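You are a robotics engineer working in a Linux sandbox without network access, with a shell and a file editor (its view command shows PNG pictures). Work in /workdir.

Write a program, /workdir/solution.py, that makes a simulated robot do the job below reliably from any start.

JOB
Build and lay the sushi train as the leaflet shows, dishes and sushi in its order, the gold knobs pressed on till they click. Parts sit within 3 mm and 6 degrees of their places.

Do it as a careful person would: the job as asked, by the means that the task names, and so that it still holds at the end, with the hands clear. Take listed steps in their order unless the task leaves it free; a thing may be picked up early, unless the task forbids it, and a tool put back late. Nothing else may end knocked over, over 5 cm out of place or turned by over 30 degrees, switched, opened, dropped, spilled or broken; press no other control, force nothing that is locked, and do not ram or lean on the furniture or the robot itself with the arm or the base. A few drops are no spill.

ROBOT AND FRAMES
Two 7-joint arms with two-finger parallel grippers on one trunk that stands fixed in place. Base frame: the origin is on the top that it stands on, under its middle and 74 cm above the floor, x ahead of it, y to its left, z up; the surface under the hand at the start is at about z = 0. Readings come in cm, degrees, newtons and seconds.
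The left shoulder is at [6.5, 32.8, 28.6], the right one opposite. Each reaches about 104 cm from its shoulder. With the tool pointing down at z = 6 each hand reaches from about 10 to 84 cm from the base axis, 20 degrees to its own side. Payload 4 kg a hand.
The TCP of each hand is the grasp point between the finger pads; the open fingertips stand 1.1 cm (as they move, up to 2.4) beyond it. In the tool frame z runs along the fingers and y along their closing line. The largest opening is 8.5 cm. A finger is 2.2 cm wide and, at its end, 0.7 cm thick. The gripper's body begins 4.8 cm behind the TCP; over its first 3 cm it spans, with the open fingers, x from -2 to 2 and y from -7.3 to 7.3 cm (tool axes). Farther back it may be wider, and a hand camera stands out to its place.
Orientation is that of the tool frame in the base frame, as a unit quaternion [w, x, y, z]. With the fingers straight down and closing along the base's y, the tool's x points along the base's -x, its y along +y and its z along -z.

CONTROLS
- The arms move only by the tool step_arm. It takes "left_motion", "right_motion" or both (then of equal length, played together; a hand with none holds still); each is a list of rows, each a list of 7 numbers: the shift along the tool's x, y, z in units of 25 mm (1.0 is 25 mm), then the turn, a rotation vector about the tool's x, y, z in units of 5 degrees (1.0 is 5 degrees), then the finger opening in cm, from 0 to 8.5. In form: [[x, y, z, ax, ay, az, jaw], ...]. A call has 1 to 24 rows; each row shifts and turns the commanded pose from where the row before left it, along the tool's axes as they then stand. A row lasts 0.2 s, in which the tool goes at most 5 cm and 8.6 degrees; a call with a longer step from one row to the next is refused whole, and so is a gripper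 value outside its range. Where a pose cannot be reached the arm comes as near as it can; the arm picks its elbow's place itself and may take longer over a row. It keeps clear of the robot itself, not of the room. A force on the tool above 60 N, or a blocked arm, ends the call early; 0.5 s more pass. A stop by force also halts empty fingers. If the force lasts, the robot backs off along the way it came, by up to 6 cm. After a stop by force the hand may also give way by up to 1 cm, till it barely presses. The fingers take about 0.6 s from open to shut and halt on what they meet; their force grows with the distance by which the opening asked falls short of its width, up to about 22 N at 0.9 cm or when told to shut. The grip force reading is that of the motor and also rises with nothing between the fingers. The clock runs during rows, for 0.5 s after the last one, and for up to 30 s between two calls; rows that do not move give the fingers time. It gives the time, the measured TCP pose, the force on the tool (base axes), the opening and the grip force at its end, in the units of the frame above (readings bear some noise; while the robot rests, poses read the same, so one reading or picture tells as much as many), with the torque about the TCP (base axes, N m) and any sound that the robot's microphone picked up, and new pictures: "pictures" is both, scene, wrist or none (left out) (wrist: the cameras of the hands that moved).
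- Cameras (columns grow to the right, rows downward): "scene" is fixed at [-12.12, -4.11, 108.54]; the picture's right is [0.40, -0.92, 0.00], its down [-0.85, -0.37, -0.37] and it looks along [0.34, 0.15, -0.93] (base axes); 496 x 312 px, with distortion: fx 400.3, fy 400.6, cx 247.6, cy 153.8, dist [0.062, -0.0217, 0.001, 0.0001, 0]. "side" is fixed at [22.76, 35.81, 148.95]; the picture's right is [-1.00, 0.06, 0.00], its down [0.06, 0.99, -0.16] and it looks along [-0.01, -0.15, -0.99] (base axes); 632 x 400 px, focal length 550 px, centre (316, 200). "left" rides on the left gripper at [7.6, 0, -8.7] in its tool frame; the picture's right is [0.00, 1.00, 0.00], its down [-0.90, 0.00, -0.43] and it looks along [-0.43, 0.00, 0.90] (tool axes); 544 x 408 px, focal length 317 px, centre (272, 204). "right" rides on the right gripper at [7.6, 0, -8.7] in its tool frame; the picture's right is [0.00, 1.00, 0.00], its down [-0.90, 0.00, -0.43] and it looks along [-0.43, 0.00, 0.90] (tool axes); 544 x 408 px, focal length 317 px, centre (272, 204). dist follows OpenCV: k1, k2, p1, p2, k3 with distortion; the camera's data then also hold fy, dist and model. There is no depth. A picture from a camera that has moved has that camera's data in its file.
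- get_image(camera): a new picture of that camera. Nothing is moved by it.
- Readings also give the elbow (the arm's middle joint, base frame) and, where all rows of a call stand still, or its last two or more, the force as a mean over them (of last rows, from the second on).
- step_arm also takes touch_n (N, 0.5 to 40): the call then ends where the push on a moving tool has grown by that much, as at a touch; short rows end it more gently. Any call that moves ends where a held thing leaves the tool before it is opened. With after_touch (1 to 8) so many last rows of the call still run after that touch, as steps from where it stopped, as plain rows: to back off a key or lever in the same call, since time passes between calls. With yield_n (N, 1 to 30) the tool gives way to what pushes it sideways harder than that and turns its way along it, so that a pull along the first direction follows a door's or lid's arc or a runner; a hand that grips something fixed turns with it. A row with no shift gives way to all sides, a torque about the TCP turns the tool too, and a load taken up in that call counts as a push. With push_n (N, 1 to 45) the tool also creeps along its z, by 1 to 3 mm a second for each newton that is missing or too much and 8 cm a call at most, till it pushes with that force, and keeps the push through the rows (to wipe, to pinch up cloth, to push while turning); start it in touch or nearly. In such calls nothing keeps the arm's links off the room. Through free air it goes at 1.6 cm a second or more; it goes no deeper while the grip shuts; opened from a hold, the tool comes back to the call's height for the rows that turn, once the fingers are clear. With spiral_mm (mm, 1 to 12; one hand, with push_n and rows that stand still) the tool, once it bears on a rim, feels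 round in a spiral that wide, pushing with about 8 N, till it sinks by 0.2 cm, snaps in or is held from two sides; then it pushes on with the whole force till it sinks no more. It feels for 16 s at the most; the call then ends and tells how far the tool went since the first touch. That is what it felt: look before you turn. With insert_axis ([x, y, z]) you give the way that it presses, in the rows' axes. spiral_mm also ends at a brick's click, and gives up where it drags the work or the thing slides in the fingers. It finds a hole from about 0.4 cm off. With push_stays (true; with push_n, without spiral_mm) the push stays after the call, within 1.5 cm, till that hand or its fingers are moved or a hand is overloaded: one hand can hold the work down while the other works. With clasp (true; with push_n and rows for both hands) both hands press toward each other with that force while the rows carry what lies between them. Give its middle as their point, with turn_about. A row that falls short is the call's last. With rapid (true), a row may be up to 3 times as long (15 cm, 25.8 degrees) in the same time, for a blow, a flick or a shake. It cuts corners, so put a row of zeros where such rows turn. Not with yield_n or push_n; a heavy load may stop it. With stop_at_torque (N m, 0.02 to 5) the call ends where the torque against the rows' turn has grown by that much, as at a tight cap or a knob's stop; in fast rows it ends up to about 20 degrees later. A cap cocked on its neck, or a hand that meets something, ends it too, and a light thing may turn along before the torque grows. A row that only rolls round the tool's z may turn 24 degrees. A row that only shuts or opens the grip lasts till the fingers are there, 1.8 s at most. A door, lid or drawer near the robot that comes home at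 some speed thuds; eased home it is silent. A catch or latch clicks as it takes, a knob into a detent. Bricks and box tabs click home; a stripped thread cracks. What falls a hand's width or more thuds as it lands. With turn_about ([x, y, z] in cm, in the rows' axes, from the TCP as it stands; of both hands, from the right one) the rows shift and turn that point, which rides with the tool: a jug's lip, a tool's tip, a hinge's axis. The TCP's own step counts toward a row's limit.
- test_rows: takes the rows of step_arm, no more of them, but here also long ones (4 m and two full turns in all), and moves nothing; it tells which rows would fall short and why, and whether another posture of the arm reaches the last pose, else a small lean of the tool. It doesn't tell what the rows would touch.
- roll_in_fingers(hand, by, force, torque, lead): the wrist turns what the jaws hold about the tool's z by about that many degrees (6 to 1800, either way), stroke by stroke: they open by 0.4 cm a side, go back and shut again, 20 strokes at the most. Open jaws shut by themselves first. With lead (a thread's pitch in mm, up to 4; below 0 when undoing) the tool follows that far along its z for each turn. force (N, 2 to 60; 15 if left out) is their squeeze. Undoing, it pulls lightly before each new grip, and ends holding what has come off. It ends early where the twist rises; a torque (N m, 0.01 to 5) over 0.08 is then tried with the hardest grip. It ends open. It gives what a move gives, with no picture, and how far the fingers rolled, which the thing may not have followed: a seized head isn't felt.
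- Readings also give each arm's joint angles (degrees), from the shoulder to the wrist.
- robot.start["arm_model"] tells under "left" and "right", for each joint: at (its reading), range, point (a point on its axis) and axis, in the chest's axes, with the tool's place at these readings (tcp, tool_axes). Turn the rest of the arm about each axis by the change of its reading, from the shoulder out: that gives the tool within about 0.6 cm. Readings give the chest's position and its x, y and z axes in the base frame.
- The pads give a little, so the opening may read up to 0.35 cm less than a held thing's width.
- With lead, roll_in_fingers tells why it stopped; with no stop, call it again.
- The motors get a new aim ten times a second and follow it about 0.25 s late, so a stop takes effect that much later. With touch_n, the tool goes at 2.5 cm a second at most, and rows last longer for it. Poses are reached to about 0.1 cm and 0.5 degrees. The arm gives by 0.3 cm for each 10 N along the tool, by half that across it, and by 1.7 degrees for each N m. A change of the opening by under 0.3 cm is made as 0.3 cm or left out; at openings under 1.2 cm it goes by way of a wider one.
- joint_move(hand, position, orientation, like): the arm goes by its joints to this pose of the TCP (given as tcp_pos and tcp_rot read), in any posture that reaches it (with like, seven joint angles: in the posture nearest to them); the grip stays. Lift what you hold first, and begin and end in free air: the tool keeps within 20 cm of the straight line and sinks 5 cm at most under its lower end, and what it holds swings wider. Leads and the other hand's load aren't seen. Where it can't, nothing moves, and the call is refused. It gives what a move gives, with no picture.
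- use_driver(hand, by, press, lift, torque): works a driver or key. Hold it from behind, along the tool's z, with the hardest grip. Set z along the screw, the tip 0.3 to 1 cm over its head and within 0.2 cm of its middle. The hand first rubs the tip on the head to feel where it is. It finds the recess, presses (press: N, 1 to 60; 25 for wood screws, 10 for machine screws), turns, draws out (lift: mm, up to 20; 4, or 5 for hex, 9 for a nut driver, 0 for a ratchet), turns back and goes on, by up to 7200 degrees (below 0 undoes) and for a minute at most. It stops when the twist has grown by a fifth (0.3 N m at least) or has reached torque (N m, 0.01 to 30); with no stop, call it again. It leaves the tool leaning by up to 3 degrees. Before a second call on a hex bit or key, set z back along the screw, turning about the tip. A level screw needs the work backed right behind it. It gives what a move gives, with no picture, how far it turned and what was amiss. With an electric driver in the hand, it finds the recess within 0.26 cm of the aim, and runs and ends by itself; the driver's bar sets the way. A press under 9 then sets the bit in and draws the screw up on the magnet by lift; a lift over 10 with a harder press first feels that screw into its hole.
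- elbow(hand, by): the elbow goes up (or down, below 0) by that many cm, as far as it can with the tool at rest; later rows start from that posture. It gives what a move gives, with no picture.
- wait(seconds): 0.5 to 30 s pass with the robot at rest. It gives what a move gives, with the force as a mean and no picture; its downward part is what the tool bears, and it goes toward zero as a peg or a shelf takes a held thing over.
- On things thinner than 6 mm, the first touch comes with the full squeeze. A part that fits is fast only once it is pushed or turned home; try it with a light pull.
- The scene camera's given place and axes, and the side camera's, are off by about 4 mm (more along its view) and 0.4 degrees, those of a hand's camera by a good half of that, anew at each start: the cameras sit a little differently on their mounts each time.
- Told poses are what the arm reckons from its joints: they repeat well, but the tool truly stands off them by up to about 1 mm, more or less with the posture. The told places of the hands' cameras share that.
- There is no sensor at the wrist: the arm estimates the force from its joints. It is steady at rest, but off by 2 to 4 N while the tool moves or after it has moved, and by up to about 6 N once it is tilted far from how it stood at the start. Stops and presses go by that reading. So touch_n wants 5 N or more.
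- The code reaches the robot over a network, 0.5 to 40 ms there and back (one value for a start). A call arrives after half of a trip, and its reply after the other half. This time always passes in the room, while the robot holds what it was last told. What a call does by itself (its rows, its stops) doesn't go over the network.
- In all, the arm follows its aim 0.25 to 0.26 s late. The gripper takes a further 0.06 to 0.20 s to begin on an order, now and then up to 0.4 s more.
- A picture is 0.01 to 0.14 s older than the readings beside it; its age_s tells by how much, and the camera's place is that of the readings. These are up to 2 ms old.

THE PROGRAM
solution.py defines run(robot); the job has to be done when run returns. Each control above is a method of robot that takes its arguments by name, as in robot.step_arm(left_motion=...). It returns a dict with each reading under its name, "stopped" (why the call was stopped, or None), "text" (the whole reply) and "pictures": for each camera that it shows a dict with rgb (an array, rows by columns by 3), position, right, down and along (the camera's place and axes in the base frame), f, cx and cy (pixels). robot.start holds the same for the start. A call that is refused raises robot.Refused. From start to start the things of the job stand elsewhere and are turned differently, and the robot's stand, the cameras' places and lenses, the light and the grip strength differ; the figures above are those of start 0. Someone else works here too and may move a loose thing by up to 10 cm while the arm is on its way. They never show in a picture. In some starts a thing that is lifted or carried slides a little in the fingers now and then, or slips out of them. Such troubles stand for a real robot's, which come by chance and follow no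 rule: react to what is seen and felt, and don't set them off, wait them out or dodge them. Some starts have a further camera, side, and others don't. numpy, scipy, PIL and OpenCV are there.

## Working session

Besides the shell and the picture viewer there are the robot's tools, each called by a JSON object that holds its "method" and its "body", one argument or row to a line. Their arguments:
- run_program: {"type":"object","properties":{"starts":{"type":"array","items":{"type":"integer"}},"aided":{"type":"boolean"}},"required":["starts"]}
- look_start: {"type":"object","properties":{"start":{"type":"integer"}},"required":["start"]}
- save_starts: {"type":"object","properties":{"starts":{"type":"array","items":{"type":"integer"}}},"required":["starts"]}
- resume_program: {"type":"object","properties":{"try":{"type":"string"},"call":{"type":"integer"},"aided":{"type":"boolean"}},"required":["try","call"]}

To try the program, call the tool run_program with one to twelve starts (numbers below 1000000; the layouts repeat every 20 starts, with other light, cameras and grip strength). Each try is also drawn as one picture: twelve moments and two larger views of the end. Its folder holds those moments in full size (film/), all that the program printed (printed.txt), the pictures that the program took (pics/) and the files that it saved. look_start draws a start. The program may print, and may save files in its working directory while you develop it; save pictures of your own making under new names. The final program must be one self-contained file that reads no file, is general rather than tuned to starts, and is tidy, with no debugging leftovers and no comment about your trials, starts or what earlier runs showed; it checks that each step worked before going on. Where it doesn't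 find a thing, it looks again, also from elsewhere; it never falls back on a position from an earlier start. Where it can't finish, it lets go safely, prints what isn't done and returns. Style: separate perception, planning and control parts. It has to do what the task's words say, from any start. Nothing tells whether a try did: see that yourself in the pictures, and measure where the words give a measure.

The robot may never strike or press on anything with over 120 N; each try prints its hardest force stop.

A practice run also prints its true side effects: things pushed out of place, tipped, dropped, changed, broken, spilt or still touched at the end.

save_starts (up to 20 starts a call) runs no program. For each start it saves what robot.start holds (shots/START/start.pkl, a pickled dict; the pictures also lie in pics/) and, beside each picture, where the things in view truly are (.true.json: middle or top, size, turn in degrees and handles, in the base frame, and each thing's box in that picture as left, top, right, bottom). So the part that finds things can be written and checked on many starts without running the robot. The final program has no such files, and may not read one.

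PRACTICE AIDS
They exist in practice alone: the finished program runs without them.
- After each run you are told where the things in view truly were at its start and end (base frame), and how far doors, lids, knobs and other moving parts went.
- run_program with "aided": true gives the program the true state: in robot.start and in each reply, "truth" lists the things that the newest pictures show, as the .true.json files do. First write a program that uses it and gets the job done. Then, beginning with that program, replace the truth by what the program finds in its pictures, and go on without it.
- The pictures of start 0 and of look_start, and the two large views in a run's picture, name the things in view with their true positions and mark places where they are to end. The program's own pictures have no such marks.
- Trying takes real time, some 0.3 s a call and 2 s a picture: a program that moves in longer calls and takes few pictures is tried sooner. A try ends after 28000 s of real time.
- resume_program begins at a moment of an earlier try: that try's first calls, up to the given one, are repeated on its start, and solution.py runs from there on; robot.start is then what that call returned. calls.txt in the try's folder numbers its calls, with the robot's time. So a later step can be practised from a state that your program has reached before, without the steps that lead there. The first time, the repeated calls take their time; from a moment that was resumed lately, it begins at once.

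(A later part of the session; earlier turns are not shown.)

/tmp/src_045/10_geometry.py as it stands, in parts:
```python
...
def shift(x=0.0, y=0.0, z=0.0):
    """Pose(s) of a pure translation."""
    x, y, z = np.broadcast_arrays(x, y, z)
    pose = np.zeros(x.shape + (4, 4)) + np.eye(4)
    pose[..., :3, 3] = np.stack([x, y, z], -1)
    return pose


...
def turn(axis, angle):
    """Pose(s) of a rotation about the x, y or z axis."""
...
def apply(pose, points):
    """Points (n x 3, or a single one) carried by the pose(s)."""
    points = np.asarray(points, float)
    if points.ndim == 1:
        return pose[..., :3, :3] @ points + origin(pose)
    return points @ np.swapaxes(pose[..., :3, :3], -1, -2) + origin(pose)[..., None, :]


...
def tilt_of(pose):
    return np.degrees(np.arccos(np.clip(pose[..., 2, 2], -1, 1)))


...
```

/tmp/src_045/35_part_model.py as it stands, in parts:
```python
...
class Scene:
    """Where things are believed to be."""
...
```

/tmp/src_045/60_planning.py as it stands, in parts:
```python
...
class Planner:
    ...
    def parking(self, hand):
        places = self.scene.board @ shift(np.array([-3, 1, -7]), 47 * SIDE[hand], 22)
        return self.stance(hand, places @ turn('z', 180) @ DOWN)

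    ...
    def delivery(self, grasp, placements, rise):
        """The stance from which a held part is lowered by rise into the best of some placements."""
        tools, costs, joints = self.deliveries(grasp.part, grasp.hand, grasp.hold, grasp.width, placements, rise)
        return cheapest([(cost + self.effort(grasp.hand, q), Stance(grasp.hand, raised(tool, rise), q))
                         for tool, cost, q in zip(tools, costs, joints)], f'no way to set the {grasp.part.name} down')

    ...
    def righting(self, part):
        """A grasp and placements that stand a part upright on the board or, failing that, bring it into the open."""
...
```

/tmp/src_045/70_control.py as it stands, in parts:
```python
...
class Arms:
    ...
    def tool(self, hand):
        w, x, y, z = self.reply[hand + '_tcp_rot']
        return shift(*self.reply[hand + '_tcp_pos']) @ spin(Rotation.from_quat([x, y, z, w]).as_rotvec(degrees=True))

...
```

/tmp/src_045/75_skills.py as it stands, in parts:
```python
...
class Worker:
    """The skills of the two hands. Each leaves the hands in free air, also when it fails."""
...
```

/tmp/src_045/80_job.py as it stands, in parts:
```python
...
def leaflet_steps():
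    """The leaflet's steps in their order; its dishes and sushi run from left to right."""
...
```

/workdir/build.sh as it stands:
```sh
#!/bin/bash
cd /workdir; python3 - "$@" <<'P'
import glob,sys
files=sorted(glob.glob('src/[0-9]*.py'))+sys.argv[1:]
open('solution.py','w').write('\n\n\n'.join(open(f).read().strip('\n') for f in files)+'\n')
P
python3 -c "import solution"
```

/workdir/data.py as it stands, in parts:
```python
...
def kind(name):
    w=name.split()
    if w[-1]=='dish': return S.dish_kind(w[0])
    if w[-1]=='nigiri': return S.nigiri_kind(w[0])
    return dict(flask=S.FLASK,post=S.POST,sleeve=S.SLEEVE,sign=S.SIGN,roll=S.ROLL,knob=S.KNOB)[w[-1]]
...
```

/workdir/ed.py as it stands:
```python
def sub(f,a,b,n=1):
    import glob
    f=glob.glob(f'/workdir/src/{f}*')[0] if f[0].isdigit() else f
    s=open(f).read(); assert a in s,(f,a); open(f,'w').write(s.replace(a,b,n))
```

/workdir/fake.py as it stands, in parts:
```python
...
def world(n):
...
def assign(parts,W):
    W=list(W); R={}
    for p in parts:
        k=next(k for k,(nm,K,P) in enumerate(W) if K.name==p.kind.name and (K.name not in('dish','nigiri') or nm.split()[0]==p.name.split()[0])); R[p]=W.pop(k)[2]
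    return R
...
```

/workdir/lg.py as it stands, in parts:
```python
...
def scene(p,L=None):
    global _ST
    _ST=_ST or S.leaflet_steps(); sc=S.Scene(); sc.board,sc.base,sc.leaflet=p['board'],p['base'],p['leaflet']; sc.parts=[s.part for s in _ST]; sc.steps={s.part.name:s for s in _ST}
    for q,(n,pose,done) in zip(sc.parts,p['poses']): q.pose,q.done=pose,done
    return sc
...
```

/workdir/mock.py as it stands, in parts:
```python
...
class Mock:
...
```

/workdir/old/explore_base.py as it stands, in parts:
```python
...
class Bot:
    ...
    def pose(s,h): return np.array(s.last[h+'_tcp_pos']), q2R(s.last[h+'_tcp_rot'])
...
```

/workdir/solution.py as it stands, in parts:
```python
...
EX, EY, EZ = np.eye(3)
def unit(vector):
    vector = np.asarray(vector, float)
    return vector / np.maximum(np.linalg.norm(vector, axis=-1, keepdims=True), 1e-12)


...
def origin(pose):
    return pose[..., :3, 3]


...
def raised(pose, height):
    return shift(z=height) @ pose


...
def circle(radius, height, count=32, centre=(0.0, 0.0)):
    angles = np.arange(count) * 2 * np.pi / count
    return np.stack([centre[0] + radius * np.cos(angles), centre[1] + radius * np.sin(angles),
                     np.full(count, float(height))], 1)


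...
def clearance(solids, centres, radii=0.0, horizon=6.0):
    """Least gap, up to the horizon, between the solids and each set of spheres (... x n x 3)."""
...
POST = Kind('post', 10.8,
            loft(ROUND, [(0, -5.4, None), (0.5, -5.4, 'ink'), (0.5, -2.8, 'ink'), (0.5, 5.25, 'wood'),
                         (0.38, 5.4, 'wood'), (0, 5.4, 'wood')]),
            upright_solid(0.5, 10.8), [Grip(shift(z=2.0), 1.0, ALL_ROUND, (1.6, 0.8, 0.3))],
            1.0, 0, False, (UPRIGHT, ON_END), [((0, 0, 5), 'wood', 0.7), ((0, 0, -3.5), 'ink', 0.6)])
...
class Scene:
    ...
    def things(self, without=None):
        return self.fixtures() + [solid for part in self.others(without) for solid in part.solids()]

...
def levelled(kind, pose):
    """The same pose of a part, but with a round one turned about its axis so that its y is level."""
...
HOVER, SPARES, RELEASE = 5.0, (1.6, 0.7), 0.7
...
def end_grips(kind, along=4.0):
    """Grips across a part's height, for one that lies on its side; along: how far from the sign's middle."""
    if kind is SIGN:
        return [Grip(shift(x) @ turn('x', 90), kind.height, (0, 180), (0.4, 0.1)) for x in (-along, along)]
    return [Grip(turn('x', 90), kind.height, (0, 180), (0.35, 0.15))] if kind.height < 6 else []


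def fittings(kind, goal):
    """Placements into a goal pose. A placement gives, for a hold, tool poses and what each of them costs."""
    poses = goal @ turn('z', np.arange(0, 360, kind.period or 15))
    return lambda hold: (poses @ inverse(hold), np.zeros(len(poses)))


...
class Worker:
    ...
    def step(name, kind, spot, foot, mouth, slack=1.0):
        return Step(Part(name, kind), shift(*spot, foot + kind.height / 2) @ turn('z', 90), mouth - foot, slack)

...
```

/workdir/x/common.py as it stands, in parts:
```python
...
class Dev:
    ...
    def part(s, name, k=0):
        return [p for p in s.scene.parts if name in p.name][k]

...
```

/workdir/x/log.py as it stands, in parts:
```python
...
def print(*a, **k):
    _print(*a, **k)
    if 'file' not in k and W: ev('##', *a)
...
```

View /workdir/v/m.png

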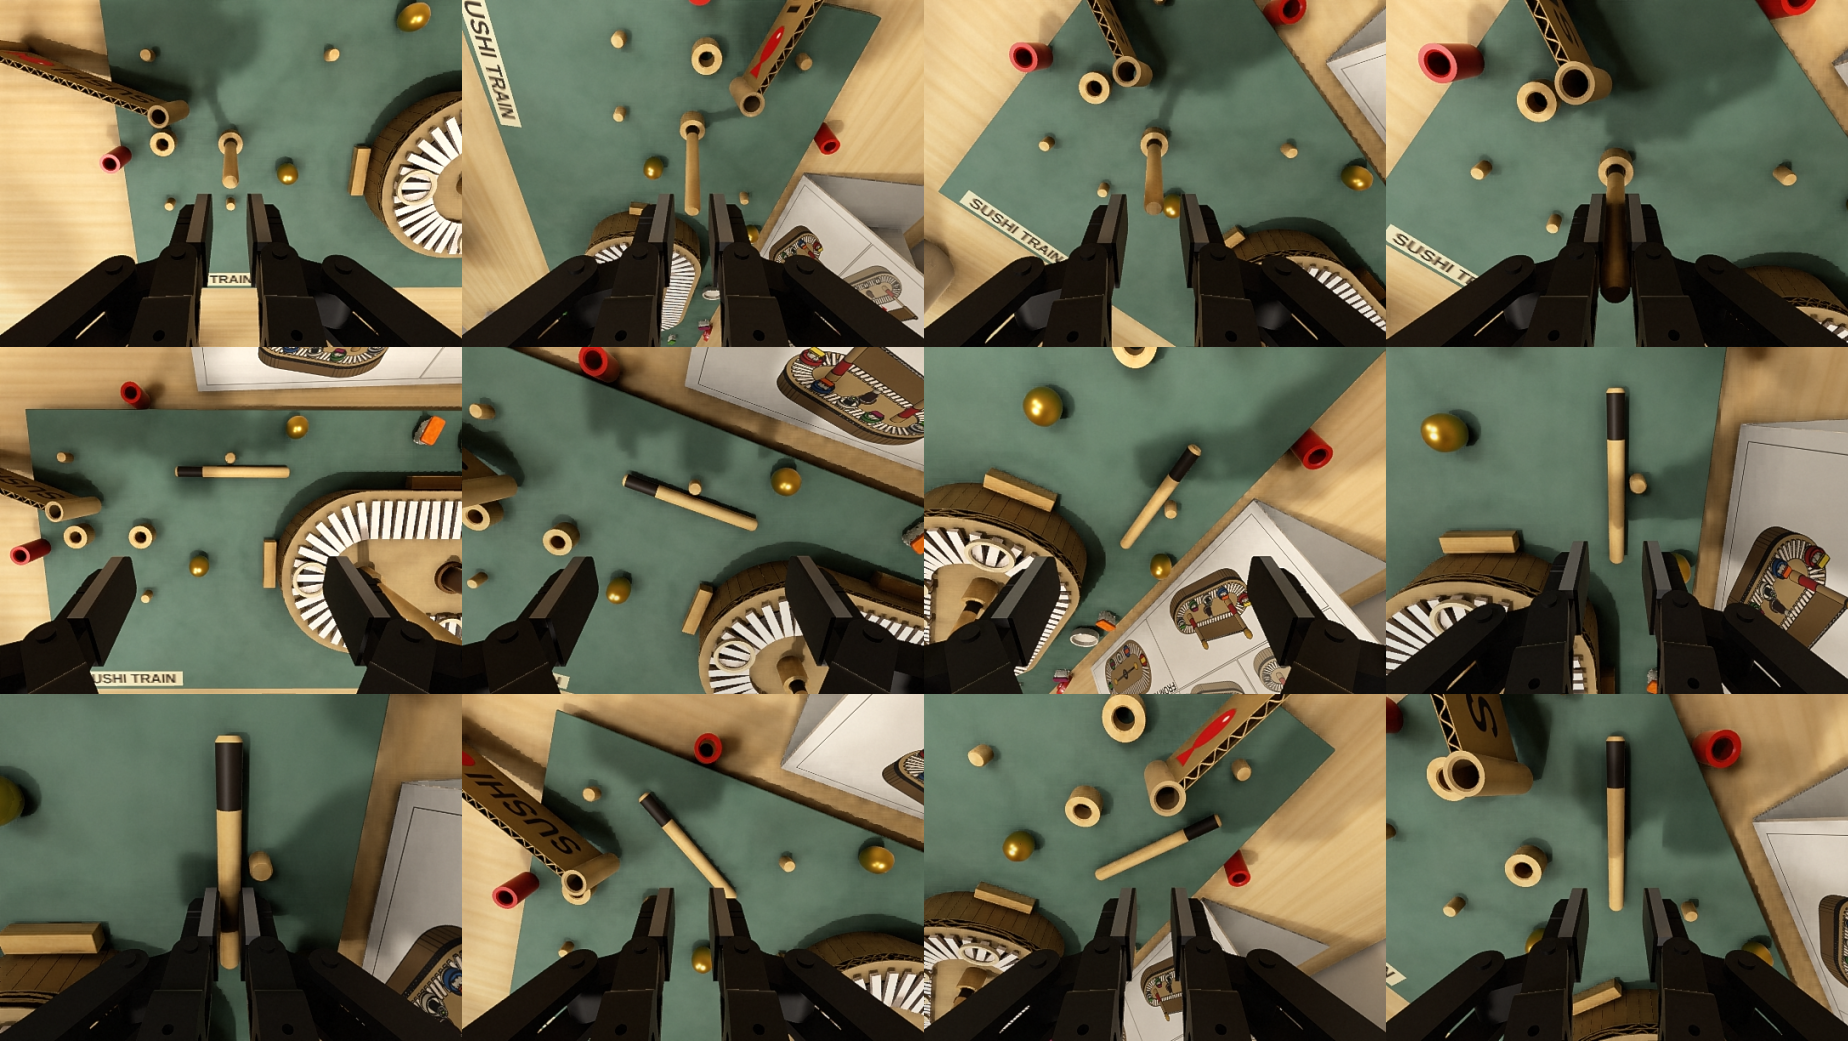

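```bash
cd /workdir && cat fake.py; sed -n '/^def hand_spheres/,/^def [a-z_]*(.*\n/p' src/20_robot_model.py | head -40; cat x/r123.py; cat x/log.py | head -70
```

```text
"""Plan the whole job on true poses with a kinematic mock and fake eyes."""
from data import *
from mock import Mock
import sys,os,io,contextlib
from multiprocessing import Pool
KN=pickle.load(open('/workdir/knobs.pkl','rb'))
def world(n):
    T=truth(n); B=np.array([33.8,-4,0])+shift(n); f=f'/workdir/runs/012_start{n%20+20}/gt.pkl'; out=[]
    G=pickle.load(open(f,'rb')) if os.path.exists(f) else None
    for k,t in enumerate(T):
        K=kind(t['name']); c=np.array(t['centre']); P=S.shift(*c)@S.turn('z',t['yaw'])
        if t['tilt']>3:
            if G: P=G[k]
            else:
                r=c-B; hd=(0 if r[0]>0 else 180) if abs(r[0])-15>abs(r[1])-39 else (90 if r[1]>0 else -90); P=S.shift(*c)@S.turn('z',hd)@S.turn('y',t['tilt'])
        out.append((t['name'],K,S.levelled(K,P)))
    kn=KN.get(n%20+20) or []
    for k in range(2): out.append(('knob',S.KNOB,S.shift(*kn[k]) if len(kn)==2 else None))
    return B,out
def assign(parts,W):
    W=list(W); R={}
    for p in parts:
        k=next(k for k,(nm,K,P) in enumerate(W) if K.name==p.kind.name and (K.name not in('dish','nigiri') or nm.split()[0]==p.name.split()[0])); R[p]=W.pop(k)[2]
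    return R
def one(n,verbose=False):
    B,W=world(n); m=Mock(n); log=[]
    class V: camera=np.eye(4)
    class Eyes(S.Eyes):
        def overview(s): s.scene.board=s.scene.base=S.shift(*B); s.scene.leaflet=S.shift(*B)@S.shift(18,0,0); return True
        def learn_site(s,shots):
            for p,P in assign(s.scene.parts,W).items(): p.pose=P
            for p in s.scene.parts:
                if p.pose is None: p.pose=S.shift(*w.planner.free_spots(p,B+[0,25,0])[0][0])@S.shift(z=1.1)
        def note(s,shot,held=()):
            v=V(); v.view=V(); v.view.camera=shot.tool@S.CAMERA_MOUNT; return v
        def inspect(s,p,sights): p.inspected=True
        def track(s,p,pose,sights): return pose
        def fit_base(s,sight): pass
        def slide_of(s,*a): return False
        def seen_at(s,p,g,sight): return g
    class Wk(S.Worker):
        def pick(s,g,*a):
            log.append(f"{g.part.name[:9]}:{g.hand[0]}{180-S.tilt_of(g.hover.tool):.0f}" + ('n' if g.opening-g.width<1 else '')); super().pick(g,*a)
        def close_on(s,g,*a):
            o=s.arms.width; s.arms.width=lambda h:g.width if s.arms.jaw[h]<g.width else o(h)
            try: super().close_on(g,*a)
            finally: s.arms.width=o
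        def release(s,pose,*a):
            log[-1]+=f">{180-S.tilt_of(s.arms.tool(s.grasp.hand)):.0f}"+(f"@{(S.origin(pose)-B)[:2].round(0)}" if pose[2,3]<5.9 else ''); super().release(pose,*a)
        def press_home(s,*a): pass
        def feel_in(s,st,seat,t): s.arms.glide(s.grasp.hand,seat); return seat
        def __init__(s,r,sc):
            nonlocal w; super().__init__(r,sc); s.eyes=Eyes(s.arms,sc); s.arms.holds=lambda h,w:True; w=s
    class J:
        def __init__(s,*a): pass
        def polished(s,p): return S.Match(*[1]*len(S.Match._fields))._replace(pose=p)
    w=None; o=(S.Worker,S.Judge); S.Worker,S.Judge=Wk,J; t=time.time(); buf=io.StringIO()
    try:
        with contextlib.redirect_stdout(buf): S.run(m)
    finally: S.Worker,S.Judge=o
    odd=[l for l in log if verbose or not l.endswith(('l0>0','r0>0'))]
    return f"{n} cpu{time.time()-t:.0f} clock{m.r['clock']:.0f} "+' '.join(odd)+'\n   '+buf.getvalue()[-400:].replace('the sushi train is built and laid\n','').replace('\n',' | ')
if __name__=='__main__':
    cv2.setNumThreads(0)
    with Pool(2) as P:
        for r in P.imap(one,[int(a) for a in sys.argv[1:]] or range(20)): print(r.rstrip(),flush=True)
def hand_spheres(opening):
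    return np.vstack([finger_spheres(round(float(opening), 1)), HAND_BODY])


def forward_kinematics(hand, joints):
    """Elbow, wrist and tool pose for joint angles (... x 7)."""
    q = np.moveaxis(np.asarray(joints, float), -1, 0)
    s = SIDE[hand]
    elbow = shift(*shoulder(hand)) @ turn('z', -s * q[0]) @ turn('y', q[1]) @ shift(z=UPPER_ARM)
    wrist = elbow @ turn('z', s * q[2]) @ turn('y', q[3]) @ shift(z=FOREARM)
    tool = wrist @ turn('z', s * q[4]) @ turn('y', q[5]) @ turn('z', s * q[6] + 180) @ shift(z=WRIST_TO_TCP)
    return origin(elbow), origin(wrist), tool


def zyz_angles(rotation, sign):
    middle = sign * np.arccos(np.clip(rotation[..., 2, 2], -1, 1))
    first = np.arctan2(sign * rotation[..., 1, 2], sign * rotation[..., 0, 2])
    last = np.arctan2(sign * rotation[..., 2, 1], -sign * rotation[..., 2, 0])
    return np.degrees([first, middle, last])


def inverse_kinematics(hand, tool, swivel):
    """Joint angles for tool pose(s), the elbow swung from its highest place by swivel; NaN if out of reach."""
    s = SIDE[hand]
    span = apply(tool, [0, 0, -WRIST_TO_TCP]) - shoulder(hand)
    length = np.linalg.norm(span, axis=-1, keepdims=True)
    cosine = (length[..., 0] ** 2 - UPPER_ARM ** 2 - FOREARM ** 2) / (2 * UPPER_ARM * FOREARM)
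    bend = np.degrees(np.arccos(np.clip(cosine, -0.999, 0.999)))
    line = span / length
    up = unit(EZ - line[..., 2:] * line)
    along = np.clip((length ** 2 + UPPER_ARM ** 2 - FOREARM ** 2) / (2 * length), -UPPER_ARM + 1, UPPER_ARM - 1e-3)
    angle = np.radians(swivel + 0.01)[..., None]
    elbow = along * line + np.sqrt(UPPER_ARM ** 2 - along ** 2) * (
        np.cos(angle) * up + np.sin(angle) * np.cross(line, up))
    z_axis = unit(elbow)
    y_axis = unit(np.cross(z_axis, span - elbow))
    upper = np.stack([np.cross(y_axis, z_axis), y_axis, z_axis], -1)
    a = zyz_angles(upper, np.where(upper[..., 2, 0] <= 0, 1, -1))
    lower = upper @ turn('y', bend)[..., :3, :3]
    b = zyz_angles(np.swapaxes(lower, -1, -2) @ (tool @ turn('z', 180))[..., :3, :3], 1)
def _pre(w):
    st = [s for s in leaflet_steps() if s.part.name == 'sign'][0]
    st = st._replace(part=[p for p in w.scene.parts if p.name == 'sign'][0])
    w.check_place(st)
RESUME = ('036_start123', 62, _pre)
_ls = leaflet_steps
_co = carry_out
def carry_out(worker, step):
    _co(worker, step)
    if step.part.name == 'sign': raise Setback('enough')
import pickle, sys, time
np.set_printoptions(precision=2, suppress=True, linewidth=200)
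LOG, W = [], []
def ev(*a):
    with open('events.txt', 'a') as f:
        print(f"{W[0].arms.reply['clock']:6.1f}", *a, file=f)
_print = print
def print(*a, **k):
    _print(*a, **k)
    if 'file' not in k and W: ev('##', *a)
def wrapm(cls, name, after=None, before=None):
    f = getattr(cls, name)
    def g(s, *a, **k):
        if before: before(s, *a, **k)
        r = f(s, *a, **k)
        if after: after(s, r, *a, **k)
        return r
    setattr(cls, name, g)
def stack():
    f = sys._getframe(); n = []
    while f: n.append(f.f_code.co_name); f = f.f_back
    return [x for x in n if x in vars(Worker) and x not in ('shoot', 'look')]
def log_shot(e, shot, hand):
    w = W[0]; r = w.arms.reply; p = dict(shot.picture); p['png'] = cv2.imencode('.png', p.pop('rgb'))[1].tobytes(); g = w.grasp
    p.update(tag=stack(), hand=hand, tool=shot.tool, solids=[tuple(s) for s in shot.solids], width=r[hand + '_grip_width'], truth=r.get('truth'), clock=r['clock'],
             board=w.scene.board, base=w.scene.base, leaflet=w.scene.leaflet, poses=[(q.name, q.pose, q.done) for q in w.scene.parts],
             held=g and (g.part.name, g.hand, g.hold), mounts=dict(e.mounts), gains=dict(e.gains), step=CUR[0])
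    with open('log.pkl', 'ab') as f: pickle.dump(p, f)
    LOG.append(0)
CUR = [None]
wrapm(Worker, '__init__', lambda s, r, *a: W.append(s))
wrapm(Eyes, 'shot', log_shot)
def B(p): return None if p is None else (origin(p) - origin(W[0].scene.board) * [1, 1, 0]).round(2)
wrapm(Eyes, 'learn_site', lambda s, r, *a: ev('site', origin(s.scene.board), round(heading_of(s.scene.base[:3, 0]), 2), [(p.name, None if p.pose is None else round(tilt_of(p.pose))) for p in s.scene.parts if p.pose is None or tilt_of(p.pose) > 1]))
wrapm(Eyes, 'inspect', lambda s, r, p, *a: ev('inspect', p.name, B(p.pose), round(tilt_of(p.pose)), f'#{len(LOG)-1}'))
wrapm(Worker, 'search', before=lambda s, *a: ev('search', [p.name for p in s.eyes.missing()], f'#{len(LOG)}'))
wrapm(Worker, 'pick', before=lambda s, g, *a: ev('pick', g.part.name, g.hand, B(g.part.pose), 'tilt', round(tilt_of(g.part.pose)), 'lean', round(180 - tilt_of(g.hover.tool)), 'open', round(g.opening - g.width, 1), f'#{len(LOG)}'),
      after=lambda s, r, g, *a: ev('   got', s.arms.width(g.hand), s.arms.reply[g.hand + '_gripper_force']))
wrapm(Eyes, 'slide_of', lambda s, r, *a: r and ev('   slid', f'#{len(LOG)-1}', round(r, 2)))
wrapm(Arms, 'lower', lambda s, r, h, *a, **k: ev('   lower', round(r, 2), 'F', s.reply[h + '_contact_force'], 'stop' if s.reply['stopped'] else '', s.sounds.strip()))
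SEEN = [None]
wrapm(Eyes, 'seen_at', lambda s, r, p, g, si: SEEN.__setitem__(0, None if r is None else ((origin(r) - origin(g))[:2], round(wrap(heading_of(r[:3, 0]) - heading_of(g[:3, 0])), 1))))
def log_place(s, r, step, sight, leeway=0):
    if not (r and leeway): ev('   sits' + ' review' * bool(leeway), step.part.name, r, SEEN[0], f'#{len(LOG)-1}', f'cpu{time.process_time():.0f}')
wrapm(Worker, 'sits', log_place)
SW = [0, 0]
def log_swing(s, stance):
    with open('swings.txt', 'a') as f: _print(s.reply['clock'], stance.hand, *s.joints(stance.hand), *stance.joints.round(1), file=f)
    SW[1] = (s.reply['clock'] + time.process_time() - SW[0], s.joints(stance.hand))
def log_swung(s, r, stance):
    d = np.abs(s.joints(stance.hand) - SW[1][1]).max(); e = s.reply['clock'] - SW[1][0] - .71 - .05 * d
    if e > 0.9: ev('   detour? %.1f' % e, stance.hand, W[0].grasp and W[0].grasp.part.name, SW[1][1].round(), stance.joints.round())
wrapm(Arms, 'swing', log_swung, log_swing)
wrapm(Worker, 'draw_out', lambda s, r, p: ev('drawn', p.name, B(p.pose)))
wrapm(Worker, 'hand_over', lambda s, r: ev('handed over'))
wrapm(Arms, 'close_softly', lambda s, r, h, w: ev('   soft', s.jaw[h], s.width(h)))
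def log_call(s, r, control, **k):
    SW[0] = time.process_time()
    if (r and 'as much as was asked' not in r) or s.reply.get('heard'): ev('   !', control, r, s.reply.pop('heard', None))
wrapm(Arms, 'call', log_call)
_carry_out = carry_out
def carry_out(worker, step):
    CUR[0] = step.part.name
    try: _carry_out(worker, step)
    except Exception:
        import traceback; ev(traceback.format_exc()); raise
_run = run
def run(robot):
    _run(robot)
    import resource
```

```bash
cd /workdir && cat src/55_eyes.py; sed -n '112,177p' src/35_part_model.py
```

```text
# ======================================================================================
# Perception: keeping the scene up to date
# ======================================================================================

Shot = namedtuple('Shot', 'hand picture tool solids')
Shot.__doc__ = """A picture of a hand's camera, with the tool's pose and the pieces of the robot that it may show."""

GONE = -0.45


class Eyes:
    """Turns pictures into knowledge of the scene. It keeps the sights taken since anything last moved."""

    def __init__(self, arms, scene):
        self.arms, self.scene = arms, scene
        self.mounts, self.gains, self.sights = {}, {}, []

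    def overview(self):
        """Find the board roughly with whichever of the fixed cameras shows it."""
        solids = TRUNK + MOUNTS + [solid for hand in HANDS for solid in arm_solids(hand, self.arms.joints(hand))]
        for name in ('scene', 'side'):
            picture = self.arms.reply['pictures'].get(name)
            board = None if picture is None else find_board(View(picture, told_camera(picture), solids))
            if board is not None:
                self.scene.board = self.scene.base = board
                self.scene.leaflet = board @ shift(BOARD_HALF[0] + 1.5)
                return True
        return False

    def shot(self, hand):
        picture = self.arms.reply['pictures'][hand]
        tool = moved_to(told_camera(picture) @ inverse(CAMERA_MOUNT), origin(self.arms.tool(hand)))
        solids = (placed(tool, finger_solids(self.arms.width(hand))) + TRUNK + MOUNTS
                  + arm_solids(hand, self.arms.joints(hand))[:1]
                  + arm_solids(other(hand), self.arms.joints(other(hand))))
        return Shot(hand, picture, tool, solids)

    def view(self, shot):
        return View(shot.picture, shot.tool @ self.mounts[shot.hand], shot.solids)

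    def learn_site(self, shots):
        """Calibrate both cameras and find board, leaflet, base and parts, from shots taken with open jaws."""
        scene = self.scene
        for hand in HANDS:
            pictures = [shot.picture for shot in shots if shot.hand == hand]
            self.mounts[hand] = calibrate_camera(pictures, self.arms.width(hand))
        views = [self.view(shot) for shot in shots]
        scene.board = scene.base = fit_board(views, scene.board)
        scene.leaflet = find_leaflet(views, scene.board)
        scene.base = find_base(views, scene.board)
        for hand in HANDS:
            self.gains[hand] = white_balance([v for v, shot in zip(views, shots) if shot.hand == hand], scene.board)
        self.sights = [Sight(view, self.gains[shot.hand], scene) for view, shot in zip(views, shots)]
        self.find(FOUND)

    def note(self, shot, held=()):
        """Take in a new shot; loose parts that it does not show where they were are looked for afresh.

        held: the solids of a part in the hand.
        """
        view = self.view(shot._replace(solids=shot.solids + list(held)))
        sight = Sight(view, self.gains[shot.hand], self.scene)
        self.sights = self.sights[-12:] + [sight]
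        for part in self.scene.others():
            if not part.done and view.shows(origin(part.pose)) and self.is_gone(part, sight):
                self.rule_out(part, part.pose)
        return sight

    def is_gone(self, part, sight):
        judge = Judge(part, [sight], self.scene, origin(part.pose))
        match = judge.match(part.pose)
        return match.area > 300 and match.quality < GONE and judge.tracked(part.pose).quality < GONE

    def forget(self):
        """Drop the sights, as something has been moved."""
        self.sights = []

    def missing(self):
        return [part for part in self.scene.parts if part.pose is None]

    def find(self, least):
        find_parts(self.missing(), self.sights, self.scene, least)

    def reconsider(self, least):
        """Find the missing parts along with the loose ones in sight, which may have been mistaken or knocked."""
        earlier = {part: part.pose for part in self.scene.others()
                   if not part.done and any(sight.view.shows(origin(part.pose)) for sight in self.sights)}
        for part in earlier:
            part.pose = None
        self.find(least)
        for part, pose in earlier.items():
            if part.pose is None and all(distance(pose, found.pose) > 1.2 for found in self.scene.others()):
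                part.pose = pose

    def rule_out(self, part, pose):
        """Note that a part is not at a place where it was thought to be."""
        part.ruled_out.append(pose)
        part.pose, self.sights = None, self.sights[-1:]

    def inspect(self, part, sights):
        """Work out how a part lies, from close sights of it; it may turn out to be another part, or nothing."""
        match = inspect_part(part, sights, self.scene)
        believed, part.pose = part.pose, None
        rival = max(rivals_of(match, sights, self.scene), key=strength, default=None)
        if rival and strength(rival) > 1.15 * strength(match):
            accept(rival, False)
        elif match.quality > np.clip(part.quality / 2, FAINT, 0.3) and match.claim > 0:
            return accept(match, True)
        self.rule_out(part, believed)
        raise Setback(f'the {part.name} is not where it was seen')

    def track(self, part, pose, sights):
        """The exact pose of a part that lies about as given, or None if it is not there."""
        if (tilt_of(pose) < 1 or part.kind is SIGN) and self.scene.level(origin(pose)) > BOARD_TOP:
            return self.seen_at(part, pose, sights[-1])
        match = Judge(part, sights, self.scene, origin(pose)).tracked(pose)
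        if match.quality > FOUND / 2:
            return match.pose
        return self.seen_at(part, pose, sights[-1]) if part.kind is POST else None

    def fit_base(self, sight):
        """Bring the base's pose into line with what a hand sees from where it is."""
        solids = [solid for part in self.scene.others() for solid in part.solids()]
        base = fit_base(sight.view, self.scene.base, solids)
        if base is not None and distance(base, self.scene.board) < BASE_PLAY:
            self.scene.base = base

    def slide_of(self, grasp, gripped, shot):
        """How far a part has slid down in the fingers since the shot taken when it was gripped."""
        before, after, part, pose = self.view(gripped), self.view(shot), grasp.part, shot.tool @ grasp.hold
        depths = cv2.erode(before.depths(placed(gripped.tool @ grasp.hold, part.kind.solids)), np.ones((5, 5)))
        in_front = after.depths(self.scene.things()) < after.depth_of(origin(pose))
        mask = (depths < 99) & ~before.hidden() & ~grown(in_front, 3)
        pixels = np.argwhere(mask)[:, ::-1] + 0.5
        points = origin(before.camera) + before.rays(pixels) * depths[mask][:, None]
        held = apply(pose, part.hull)[:, 2].max() - apply(shot.tool, fingertip(grasp.width) * EZ)[2]
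        return sinking(before, after, apply(shot.tool @ inverse(gripped.tool), points), pixels, max(held, 0) + 0.4)

    def seen_at(self, part, pose, sight):
        """The exact pose of a part that stands about as given, by its contour; None if the sight does not show it."""
        tracing = trace(part, pose, sight.view, self.scene)
        quality = Judge(part, [sight], self.scene, origin(pose)).match(tracing.pose).quality
        return tracing.pose if tracing.fit + 0.25 * quality > 0.19 else None
        k, part, rise = around.astype(int), (around % 1)[:, None], (steps * 0.618034 % 1)[:, None]
        left, right = (lower[k + n] + rise * (upper[k + n] - lower[k + n]) for n in (0, 1))
        upward = (1 - part) * (upper[k] - lower[k]) + part * (upper[k + 1] - lower[k + 1])
        facets = np.cross(right - left, upward)
        facets *= areas.sum() / np.linalg.norm(facets, axis=1).sum()
        pieces.append((left + part * (right - left), facets, np.full(number, surfaces.index(paint))))
    points, facets, numbers = map(np.concatenate, zip(*pieces))
    weights = np.float32([EMPHASIS.get(paint, 1) for paint in surfaces])
    return Skin(np.float32(points), np.float32(facets), np.int32(numbers), weights[numbers])


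class Part:
    """One part of the kit and what is known about it."""

    def __init__(self, name, kind, pose=None):
        self.name, self.kind, self.pose = name, kind, pose
        self.inspected = self.dragged = self.done = False
        self.quality, self.ruled_out = 0.0, []
        self.is_food, self.regrips = kind.name in ('nigiri', 'roll'), 0
        self.surfaces = sorted({paints for *_, paints in kind.lofts})
        self.paints = ' '.join(sorted(set(' '.join(self.surfaces).split())))
        self.rough, self.fine = (skin_of(kind, self.surfaces, spacing) for spacing in (0.3, 0.1))
        rings = [ring[::1 + len(ring) // 24] for *rings, _ in kind.lofts for ring in rings]
        rods = [np.linspace(low, high, int(np.linalg.norm(high - low) * 1.5) + 2) for lower, upper, _ in kind.lofts
                for low, high in (lower[:2], *zip(lower[::6], upper[::6])) if np.linalg.norm(high - low) > 2]
        self.hull = np.unique(np.vstack(rings + rods).round(2), axis=0)
        self.radius = np.linalg.norm(self.hull, axis=1).max()

    def solids(self):
        return [] if self.pose is None else placed(self.pose, self.kind.solids)


class Scene:
    """Where things are believed to be."""

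    def __init__(self):
        self.board = self.base = self.leaflet = None
        self.parts = []

    def room(self):
        return placed(self.board, WALLS) + [leaflet_solid(self.leaflet)]

    def ground(self):
        return placed(self.board, [TABLE, BOARD])

    def fixtures(self):
        return placed(self.board, BOARD_FITTINGS) + placed(self.base, BASE_SOLIDS)

    def others(self, without=None):
        return [part for part in self.parts if part is not without and part.pose is not None]

    def things(self, without=None):
        return self.fixtures() + [solid for part in self.others(without) for solid in part.solids()]

    def level(self, points, margin=0.0):
        """The height of what a part would rest on at these points; margin shrinks the board and the base."""
        on_board = (np.abs((points - origin(self.board)) @ self.board[:3, :2]) < BOARD_HALF - margin).all(-1)
        local = np.abs((points - origin(self.base)) @ self.base[:3, :2])
        radius = np.hypot(local[..., 0], np.maximum(local[..., 1] - BASE_HALF_LENGTH, 0))
        return np.select([np.abs(radius - BELT_RADIUS) < 1.6 - margin, radius < BASE_RADIUS - margin, on_board],
                         [BELT_TOP, DECK_TOP, BOARD_TOP], 0.0)

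    def near_step(self, part, pose):
        """Whether a part in this pose could be leaning on the edge of something."""
        points = apply(pose, part.hull)
        return np.ptp(self.level((points[:, None] + circle(0.5, 0, 4)).reshape(-1, 3))) > 0
```

```bash
cd /workdir && export OMP_NUM_THREADS=1 OPENBLAS_NUM_THREADS=1; sed -n '/^def finger_spheres/,/^def hand_spheres/p' src/20_robot_model.py; cat > t67.py <<'E'
from fake import *
def setup(n):
    B,W=world(n); m=Mock(n); sc=S.Scene(); steps=S.leaflet_steps(); sc.parts=[s.part for s in steps]
    sc.board=sc.base=S.shift(*B); sc.leaflet=sc.board@S.shift(18,0,0)
    for p,P in assign(sc.parts,W).items(): p.pose=P
    w=S.Worker(m,sc)
    for h in S.HANDS: w.parkings[h]=w.planner.parking(h)
    return B,sc,steps,w
def lay(p,xy,hd,rest,z0):
    P=S.turn('z',hd)@S.turn('x',rest[0])@S.turn('y',rest[1])
    return S.shift(*xy,z0-S.apply(P,p.hull)[:,2].min())@P
def desc(g): return f"{g.hand[0]}{180-S.tilt_of(g.hover.tool):.0f}"
if __name__=='__main__':
    B,sc,steps,w=setup(10)
    for p in sc.parts: p.pose=None
    for st in [steps[k] for k in (0,1,3,6,8,13,15)]:
        p=st.part
        for rest in p.kind.rests[1:]:
            out=[]
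            for hd in (0,90,200):
                p.pose=lay(p,B[:2]+[-2,-27],hd,rest,1.7)
                try:
                    g,pl=w.planner.righting(p); s=w.planner.delivery(g,pl,5)
                    out.append(desc(g)+f">{180-S.tilt_of(s.tool):.0f} tilt {S.tilt_of(p.pose):.0f}>{S.tilt_of(s.tool@g.hold):.0f}")
                except S.NoWay as e: out.append('NOWAY')
            print(p.name,rest,out,flush=True)
        p.pose=None
E
timeout 500 python3 t67.py
```

```text
def finger_spheres(opening):
    """Rows of x, y, z and radius that cover the fingers and their links, in the tool frame."""
    tip, inner = fingertip(opening), opening / 2
    rows = [(x, inner + y, tip, 0.0) for x in (-1.1, 0, 1.1) for y in (0, 0.7)]
    rows += [(x, inner + 0.35, tip - z, 0.36) for x in (-0.75, 0, 0.75) for z in (0.37, 1.0, 1.7, 2.4, 3.2)]
    rows += [(0, inner + 0.7, tip - z, 0.65) for z in (1.7, 2.6, 3.5)]
    rows += [(x, inner + y, tip - z, 0.8) for x in (-1.15, 0, 1.15) for y, z in ((0.8, 4.45), (2.5, 5.1))]
    knuckle = np.array([5.5 + 0.085 * opening, -6.35 - 0.28 * opening])
    rows += [(x, y, z, 1.1) for x in (-0.9, 0.9) for y, z in (knuckle, (knuckle + [inner + 2.5, tip - 5.1]) / 2)]
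    rows += [(x, (inner + 2.6) / 2, (tip - 12.2) / 2, 0.7) for x in (-1.3, 0, 1.3)]
    rows = np.array(rows)
    return np.vstack([rows, rows * [1, -1, 1, 1]])


def finger_solids(opening):
    """Boxes round the pads and the links behind them, as far as the hand's camera sees those."""
    tip, inner = fingertip(opening), opening / 2
    return [box(shift(0, s * (inner + y), tip - z), *half) for s in (-1, 1) for y, z, half in (
        (0.35, 1.87, (1.1, 0.36, 1.87)), (0.9, 2.6, (0.75, 0.4, 1.5)), (2.0, 5.3, (1.9, 2.3, 1.6)))]


HAND_BODY = np.array(
    [(x, y, -8.3, 2.0) for x in (-1.3, 1.3) for y in (-2.3, 0, 2.3)]
    + [(0, 0, -11.5, 4.0)] + [(0, 0, z, 4.7) for z in (-16, -20, -24, -28, -31)]
    + [(8.1 + x, y, -9.8 + x * 0.48, 1.55) for x in (-0.9, 0.9) for y in (-1, 1)]
    + [(5.8, 0, -12.2, 1.6)] + [(6, y, -18, 2.6) for y in (-2.3, 0, 2.3)]
    + [(-4.3, y, z, 1.3) for y in (-0.85, 0.85) for z in (-9.3, -10.9)])


def hand_spheres(opening):
soy flask (90, 0, 0) ['r30>50 tilt 90>10', 'r30>50 tilt 90>10', 'l30>50 tilt 90>10']
soy flask (101, 0, 0) ['r41>50 tilt 101>10', 'r31>60 tilt 101>10', 'r41>50 tilt 101>10']
left post (0, 90, 0) ['r0>0 tilt 90>90', 'r0>0 tilt 90>90', 'l0>0 tilt 90>90']
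left sleeve (90, 0, 0) ['r40>40 tilt 90>10', 'r20>60 tilt 90>10', 'r40>40 tilt 90>10']
left knob (90, 0, 0) ['r60>20 tilt 90>10', 'r20>60 tilt 90>10', 'r20>60 tilt 90>10']
red dish (180, 0, 0) ['r0>0 tilt 180>180', 'r0>0 tilt 180>180', 'r0>0 tilt 180>180']
egg sushi (90, 0, 0) ['r40>40 tilt 90>10', 'r20>60 tilt 90>10', 'r20>60 tilt 90>10']
egg sushi (0, 90, 0) ['r40>40 tilt 90>10', 'r20>60 tilt 90>10', 'l20>60 tilt 90>10']
egg sushi (180, 0, 0) ['r0>0 tilt 180>180', 'r0>0 tilt 180>180', 'r0>0 tilt 180>180']
roll sushi (90, 0, 0) ['r20>50 tilt 90>20', 'r20>50 tilt 90>20', 'r20>50 tilt 90>20']
roll sushi (180, 0, 0) ['r0>0 tilt 180>180', 'r0>0 tilt 180>180', 'r0>0 tilt 180>180']
```

```bash
cd /workdir && export OMP_NUM_THREADS=1 OPENBLAS_NUM_THREADS=1; python3 - <<'E'
from ed import sub
sub('60', '''HOVER, SPARES, RELEASE = 5.0, (1.6, 0.7), 0.7
''', '''HOVER, SPARES, RELEASE = 5.0, (1.6, 0.7), 0.7
PAD_MIDDLE, PAD_CORNERS = (0, -0.5, 0.5), (-0.85, 0.85)
''')
sub('60', "offsets=(0, -0.5, 0.5), spares=SPARES", "offsets=PAD_MIDDLE, spares=SPARES")
sub('60', '''    def righting(self, part):
        """A grasp and placements that stand a part upright on the board or, failing that, bring it into the open."""
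        near, up = origin(part.pose), part.pose[2, :3]
        choices = [(part.kind.grips, EZ)]
        if tilt_of(part.pose) > 150 and part.kind.name != 'dish':
            choices += [(part.kind.grips, EY), (part.kind.grips, EX)]
        if tilt_of(part.pose) > 45:
            choices += [(part.kind.grips, up), (end_grips(part.kind), up)]
        for offsets, (grips, way) in product(((0, -0.5, 0.5), (-0.85, 0.85)), choices):
''', '''    def righting(self, part):
        """A grasp and placements that stand a part upright on the board or, failing that, bring it into the open.

        A part that is upside down is turned half way; a dish a little further, so that it tips on to its foot.
        """
        kind, near, up, tilt = part.kind, origin(part.pose), part.pose[2, :3], tilt_of(part.pose)
        choices = [(kind.grips, EZ)] + [(kind.grips, up), (end_grips(kind), up)] * bool(tilt > 45)
        plans = list(product((PAD_MIDDLE, PAD_CORNERS), choices))
        if tilt > 130:
            waist = [grip._replace(frame=shift()) for grip in kind.grips]
            ways = unit(circle(1.7, 1, 4)) if kind.name == 'dish' else (EX, EY)
            plans = [(PAD_MIDDLE + PAD_CORNERS, (waist, way)) for way in ways] + plans
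        for offsets, (grips, way) in plans:
''')
sub('75', '''        grasp = self.planner.grasp(part, part.kind.grips, fittings(part.kind, scene.base @ step.place), rise)
''', '''        offsets = PAD_MIDDLE + PAD_CORNERS * bool(tilt_of(part.pose) > 1)
        grasp = self.planner.grasp(part, part.kind.grips, fittings(part.kind, scene.base @ step.place), rise, offsets)
''')
sub('80', '''    """Do the next thing that brings a part nearer to its place."""''', '''    """Do the next thing that brings a part nearer to its place; a fallen post, which would not stand, goes right in."""''')
sub('80', '''    elif tilt_of(part.pose) > 1:
''', '''    elif tilt_of(part.pose) > 1 and part.kind is not POST:
''')
E
./build.sh; awk 'length>120' solution.py; grep -n -A8 "^def circle\|^def levelled" solution.py; timeout 500 python3 t67.py
cat > t68.py <<'E'
from t67 import *
def one(n):
    B,sc,steps,w=setup(n); rng=np.random.default_rng(n); out=[]
    for k in (0,1): steps[k].part.pose=sc.base@steps[k].place; steps[k].part.done=True
    st=steps[2]; p=st.part
    for k in range(10):
        while True:
            p.pose=lay(p,B[:2]+[rng.uniform(-12,12),rng.uniform(5,33)],rng.uniform(0,360),(0,90,0),1.7)
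            pts=S.apply(p.pose,p.hull)
            if S.clearance(sc.things(p),pts[None],0.0,1.0)[0]>0.05: break
        t=time.time(); s=''
        for it in range(3):
            try:
                pl=S.fittings(p.kind,sc.base@st.place); g=w.planner.grasp(p,p.kind.grips,pl,4.3,S.PAD_MIDDLE+S.PAD_CORNERS); d=w.planner.delivery(g,pl,4.3)
                s+=desc(g)+f">{180-S.tilt_of(d.tool):.0f}c{180-S.tilt_of(d.tool@S.CAMERA_MOUNT):.0f}"; break
            except S.NoWay:
                try:
                    g,pl=w.planner.righting(p); d=w.planner.delivery(g,pl,5); p.pose=S.levelled(p.kind,S.raised(d.tool,-5)@g.hold); s+=f'move{S.tilt_of(p.pose):.0f},'
                except S.NoWay: s+='NOWAY'; break
        out.append(s+f'({time.time()-t:.0f}s)')
    return f'{n} '+' '.join(out)
if __name__=='__main__':
    with Pool(2) as P:
        for r in P.imap(one,[10,4,6,17]): print(r,flush=True)
E
timeout 400 python3 t68.py
```

```text
114:def circle(radius, height, count=32, centre=(0.0, 0.0)):
115-    angles = np.arange(count) * 2 * np.pi / count
116-    return np.stack([centre[0] + radius * np.cos(angles), centre[1] + radius * np.sin(angles),
117-                     np.full(count, float(height))], 1)
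118-
119-
120-Solid = namedtuple('Solid', 'pose half radius')
121-Solid.__doc__ = """A box with these half sizes, grown by a radius in its x-y plane."""
122-
--
1093:def levelled(kind, pose):
1094-    """The same pose of a part, but with a round one turned about its axis so that its y is level."""
1095-    if kind.period:
1096-        return pose
1097-    tilt = tilt_of(pose)
1098-    axis = -pose[:3, 2] if kind.flips and tilt > 135 else pose[:3, 2]
1099-    heading = heading_of(axis) if tilt % 180 > 1e-3 else 0.0
1100-    return moved_to(turn('z', heading) @ turn('y', np.degrees(np.arccos(np.clip(axis[2], -1, 1)))), origin(pose))
1101-
soy flask (90, 0, 0) ['r30>50 tilt 90>10', 'r30>50 tilt 90>10', 'l30>50 tilt 90>10']
soy flask (101, 0, 0) ['r41>50 tilt 101>10', 'r31>60 tilt 101>10', 'r41>50 tilt 101>10']
left post (0, 90, 0) ['r0>0 tilt 90>90', 'r0>0 tilt 90>90', 'l0>0 tilt 90>90']
left sleeve (90, 0, 0) ['r40>40 tilt 90>10', 'r20>60 tilt 90>10', 'r40>40 tilt 90>10']
left knob (90, 0, 0) ['r60>20 tilt 90>10', 'r20>60 tilt 90>10', 'r20>60 tilt 90>10']
red dish (180, 0, 0) ['r0>0 tilt 180>180', 'r0>0 tilt 180>180', 'r0>0 tilt 180>180']
egg sushi (90, 0, 0) ['r40>40 tilt 90>10', 'r20>60 tilt 90>10', 'r20>60 tilt 90>10']
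egg sushi (0, 90, 0) ['r40>40 tilt 90>10', 'r20>60 tilt 90>10', 'l20>60 tilt 90>10']
egg sushi (180, 0, 0) ['r20>60 tilt 180>100', 'r20>60 tilt 180>100', 'l20>60 tilt 180>100']
roll sushi (90, 0, 0) ['r20>50 tilt 90>20', 'r20>50 tilt 90>20', 'r20>50 tilt 90>20']
roll sushi (180, 0, 0) ['r20>60 tilt 180>100', 'r20>60 tilt 180>100', 'l20>60 tilt 180>100']
10 r30>60c86(1s) l30>60c34(1s) move90,l30>60c86(3s) move90,l40>50c75(5s) NOWAY(4s) l50>40c14(1s) move90,r40>50c75(4s) NOWAY(3s) NOWAY(3s) move100,l52>50c76(6s)
4 move100,move100,l40>60c86(6s) move100,l40>60c86(3s) l30>60c86(1s) move100,l40>60c34(3s) move100,r40>60c86(4s) l60>30c56(1s) l50>40c66(1s) NOWAY(2s) r30>60c86(1s) move90,l30>60c34(4s)
6 l40>50c24(1s) l40>50c24(1s) move90,l30>60c86(5s) move90,r30>60c86(4s) r30>60c86(1s) r40>50c75(1s) r30>60c86(1s) l40>50c24(1s) move100,l40>60c86(4s) r30>60c86(1s)
17 move90,r30>60c86(4s) move90,r30>60c86(4s) r30>60c34(1s) move90,r30>60c86(4s) move90,r40>50c24(3s) move90,r40>50c24(3s) r40>50c24(1s) move90,r40>50c24(4s) NOWAY(4s) l60>30c56(1s)
```

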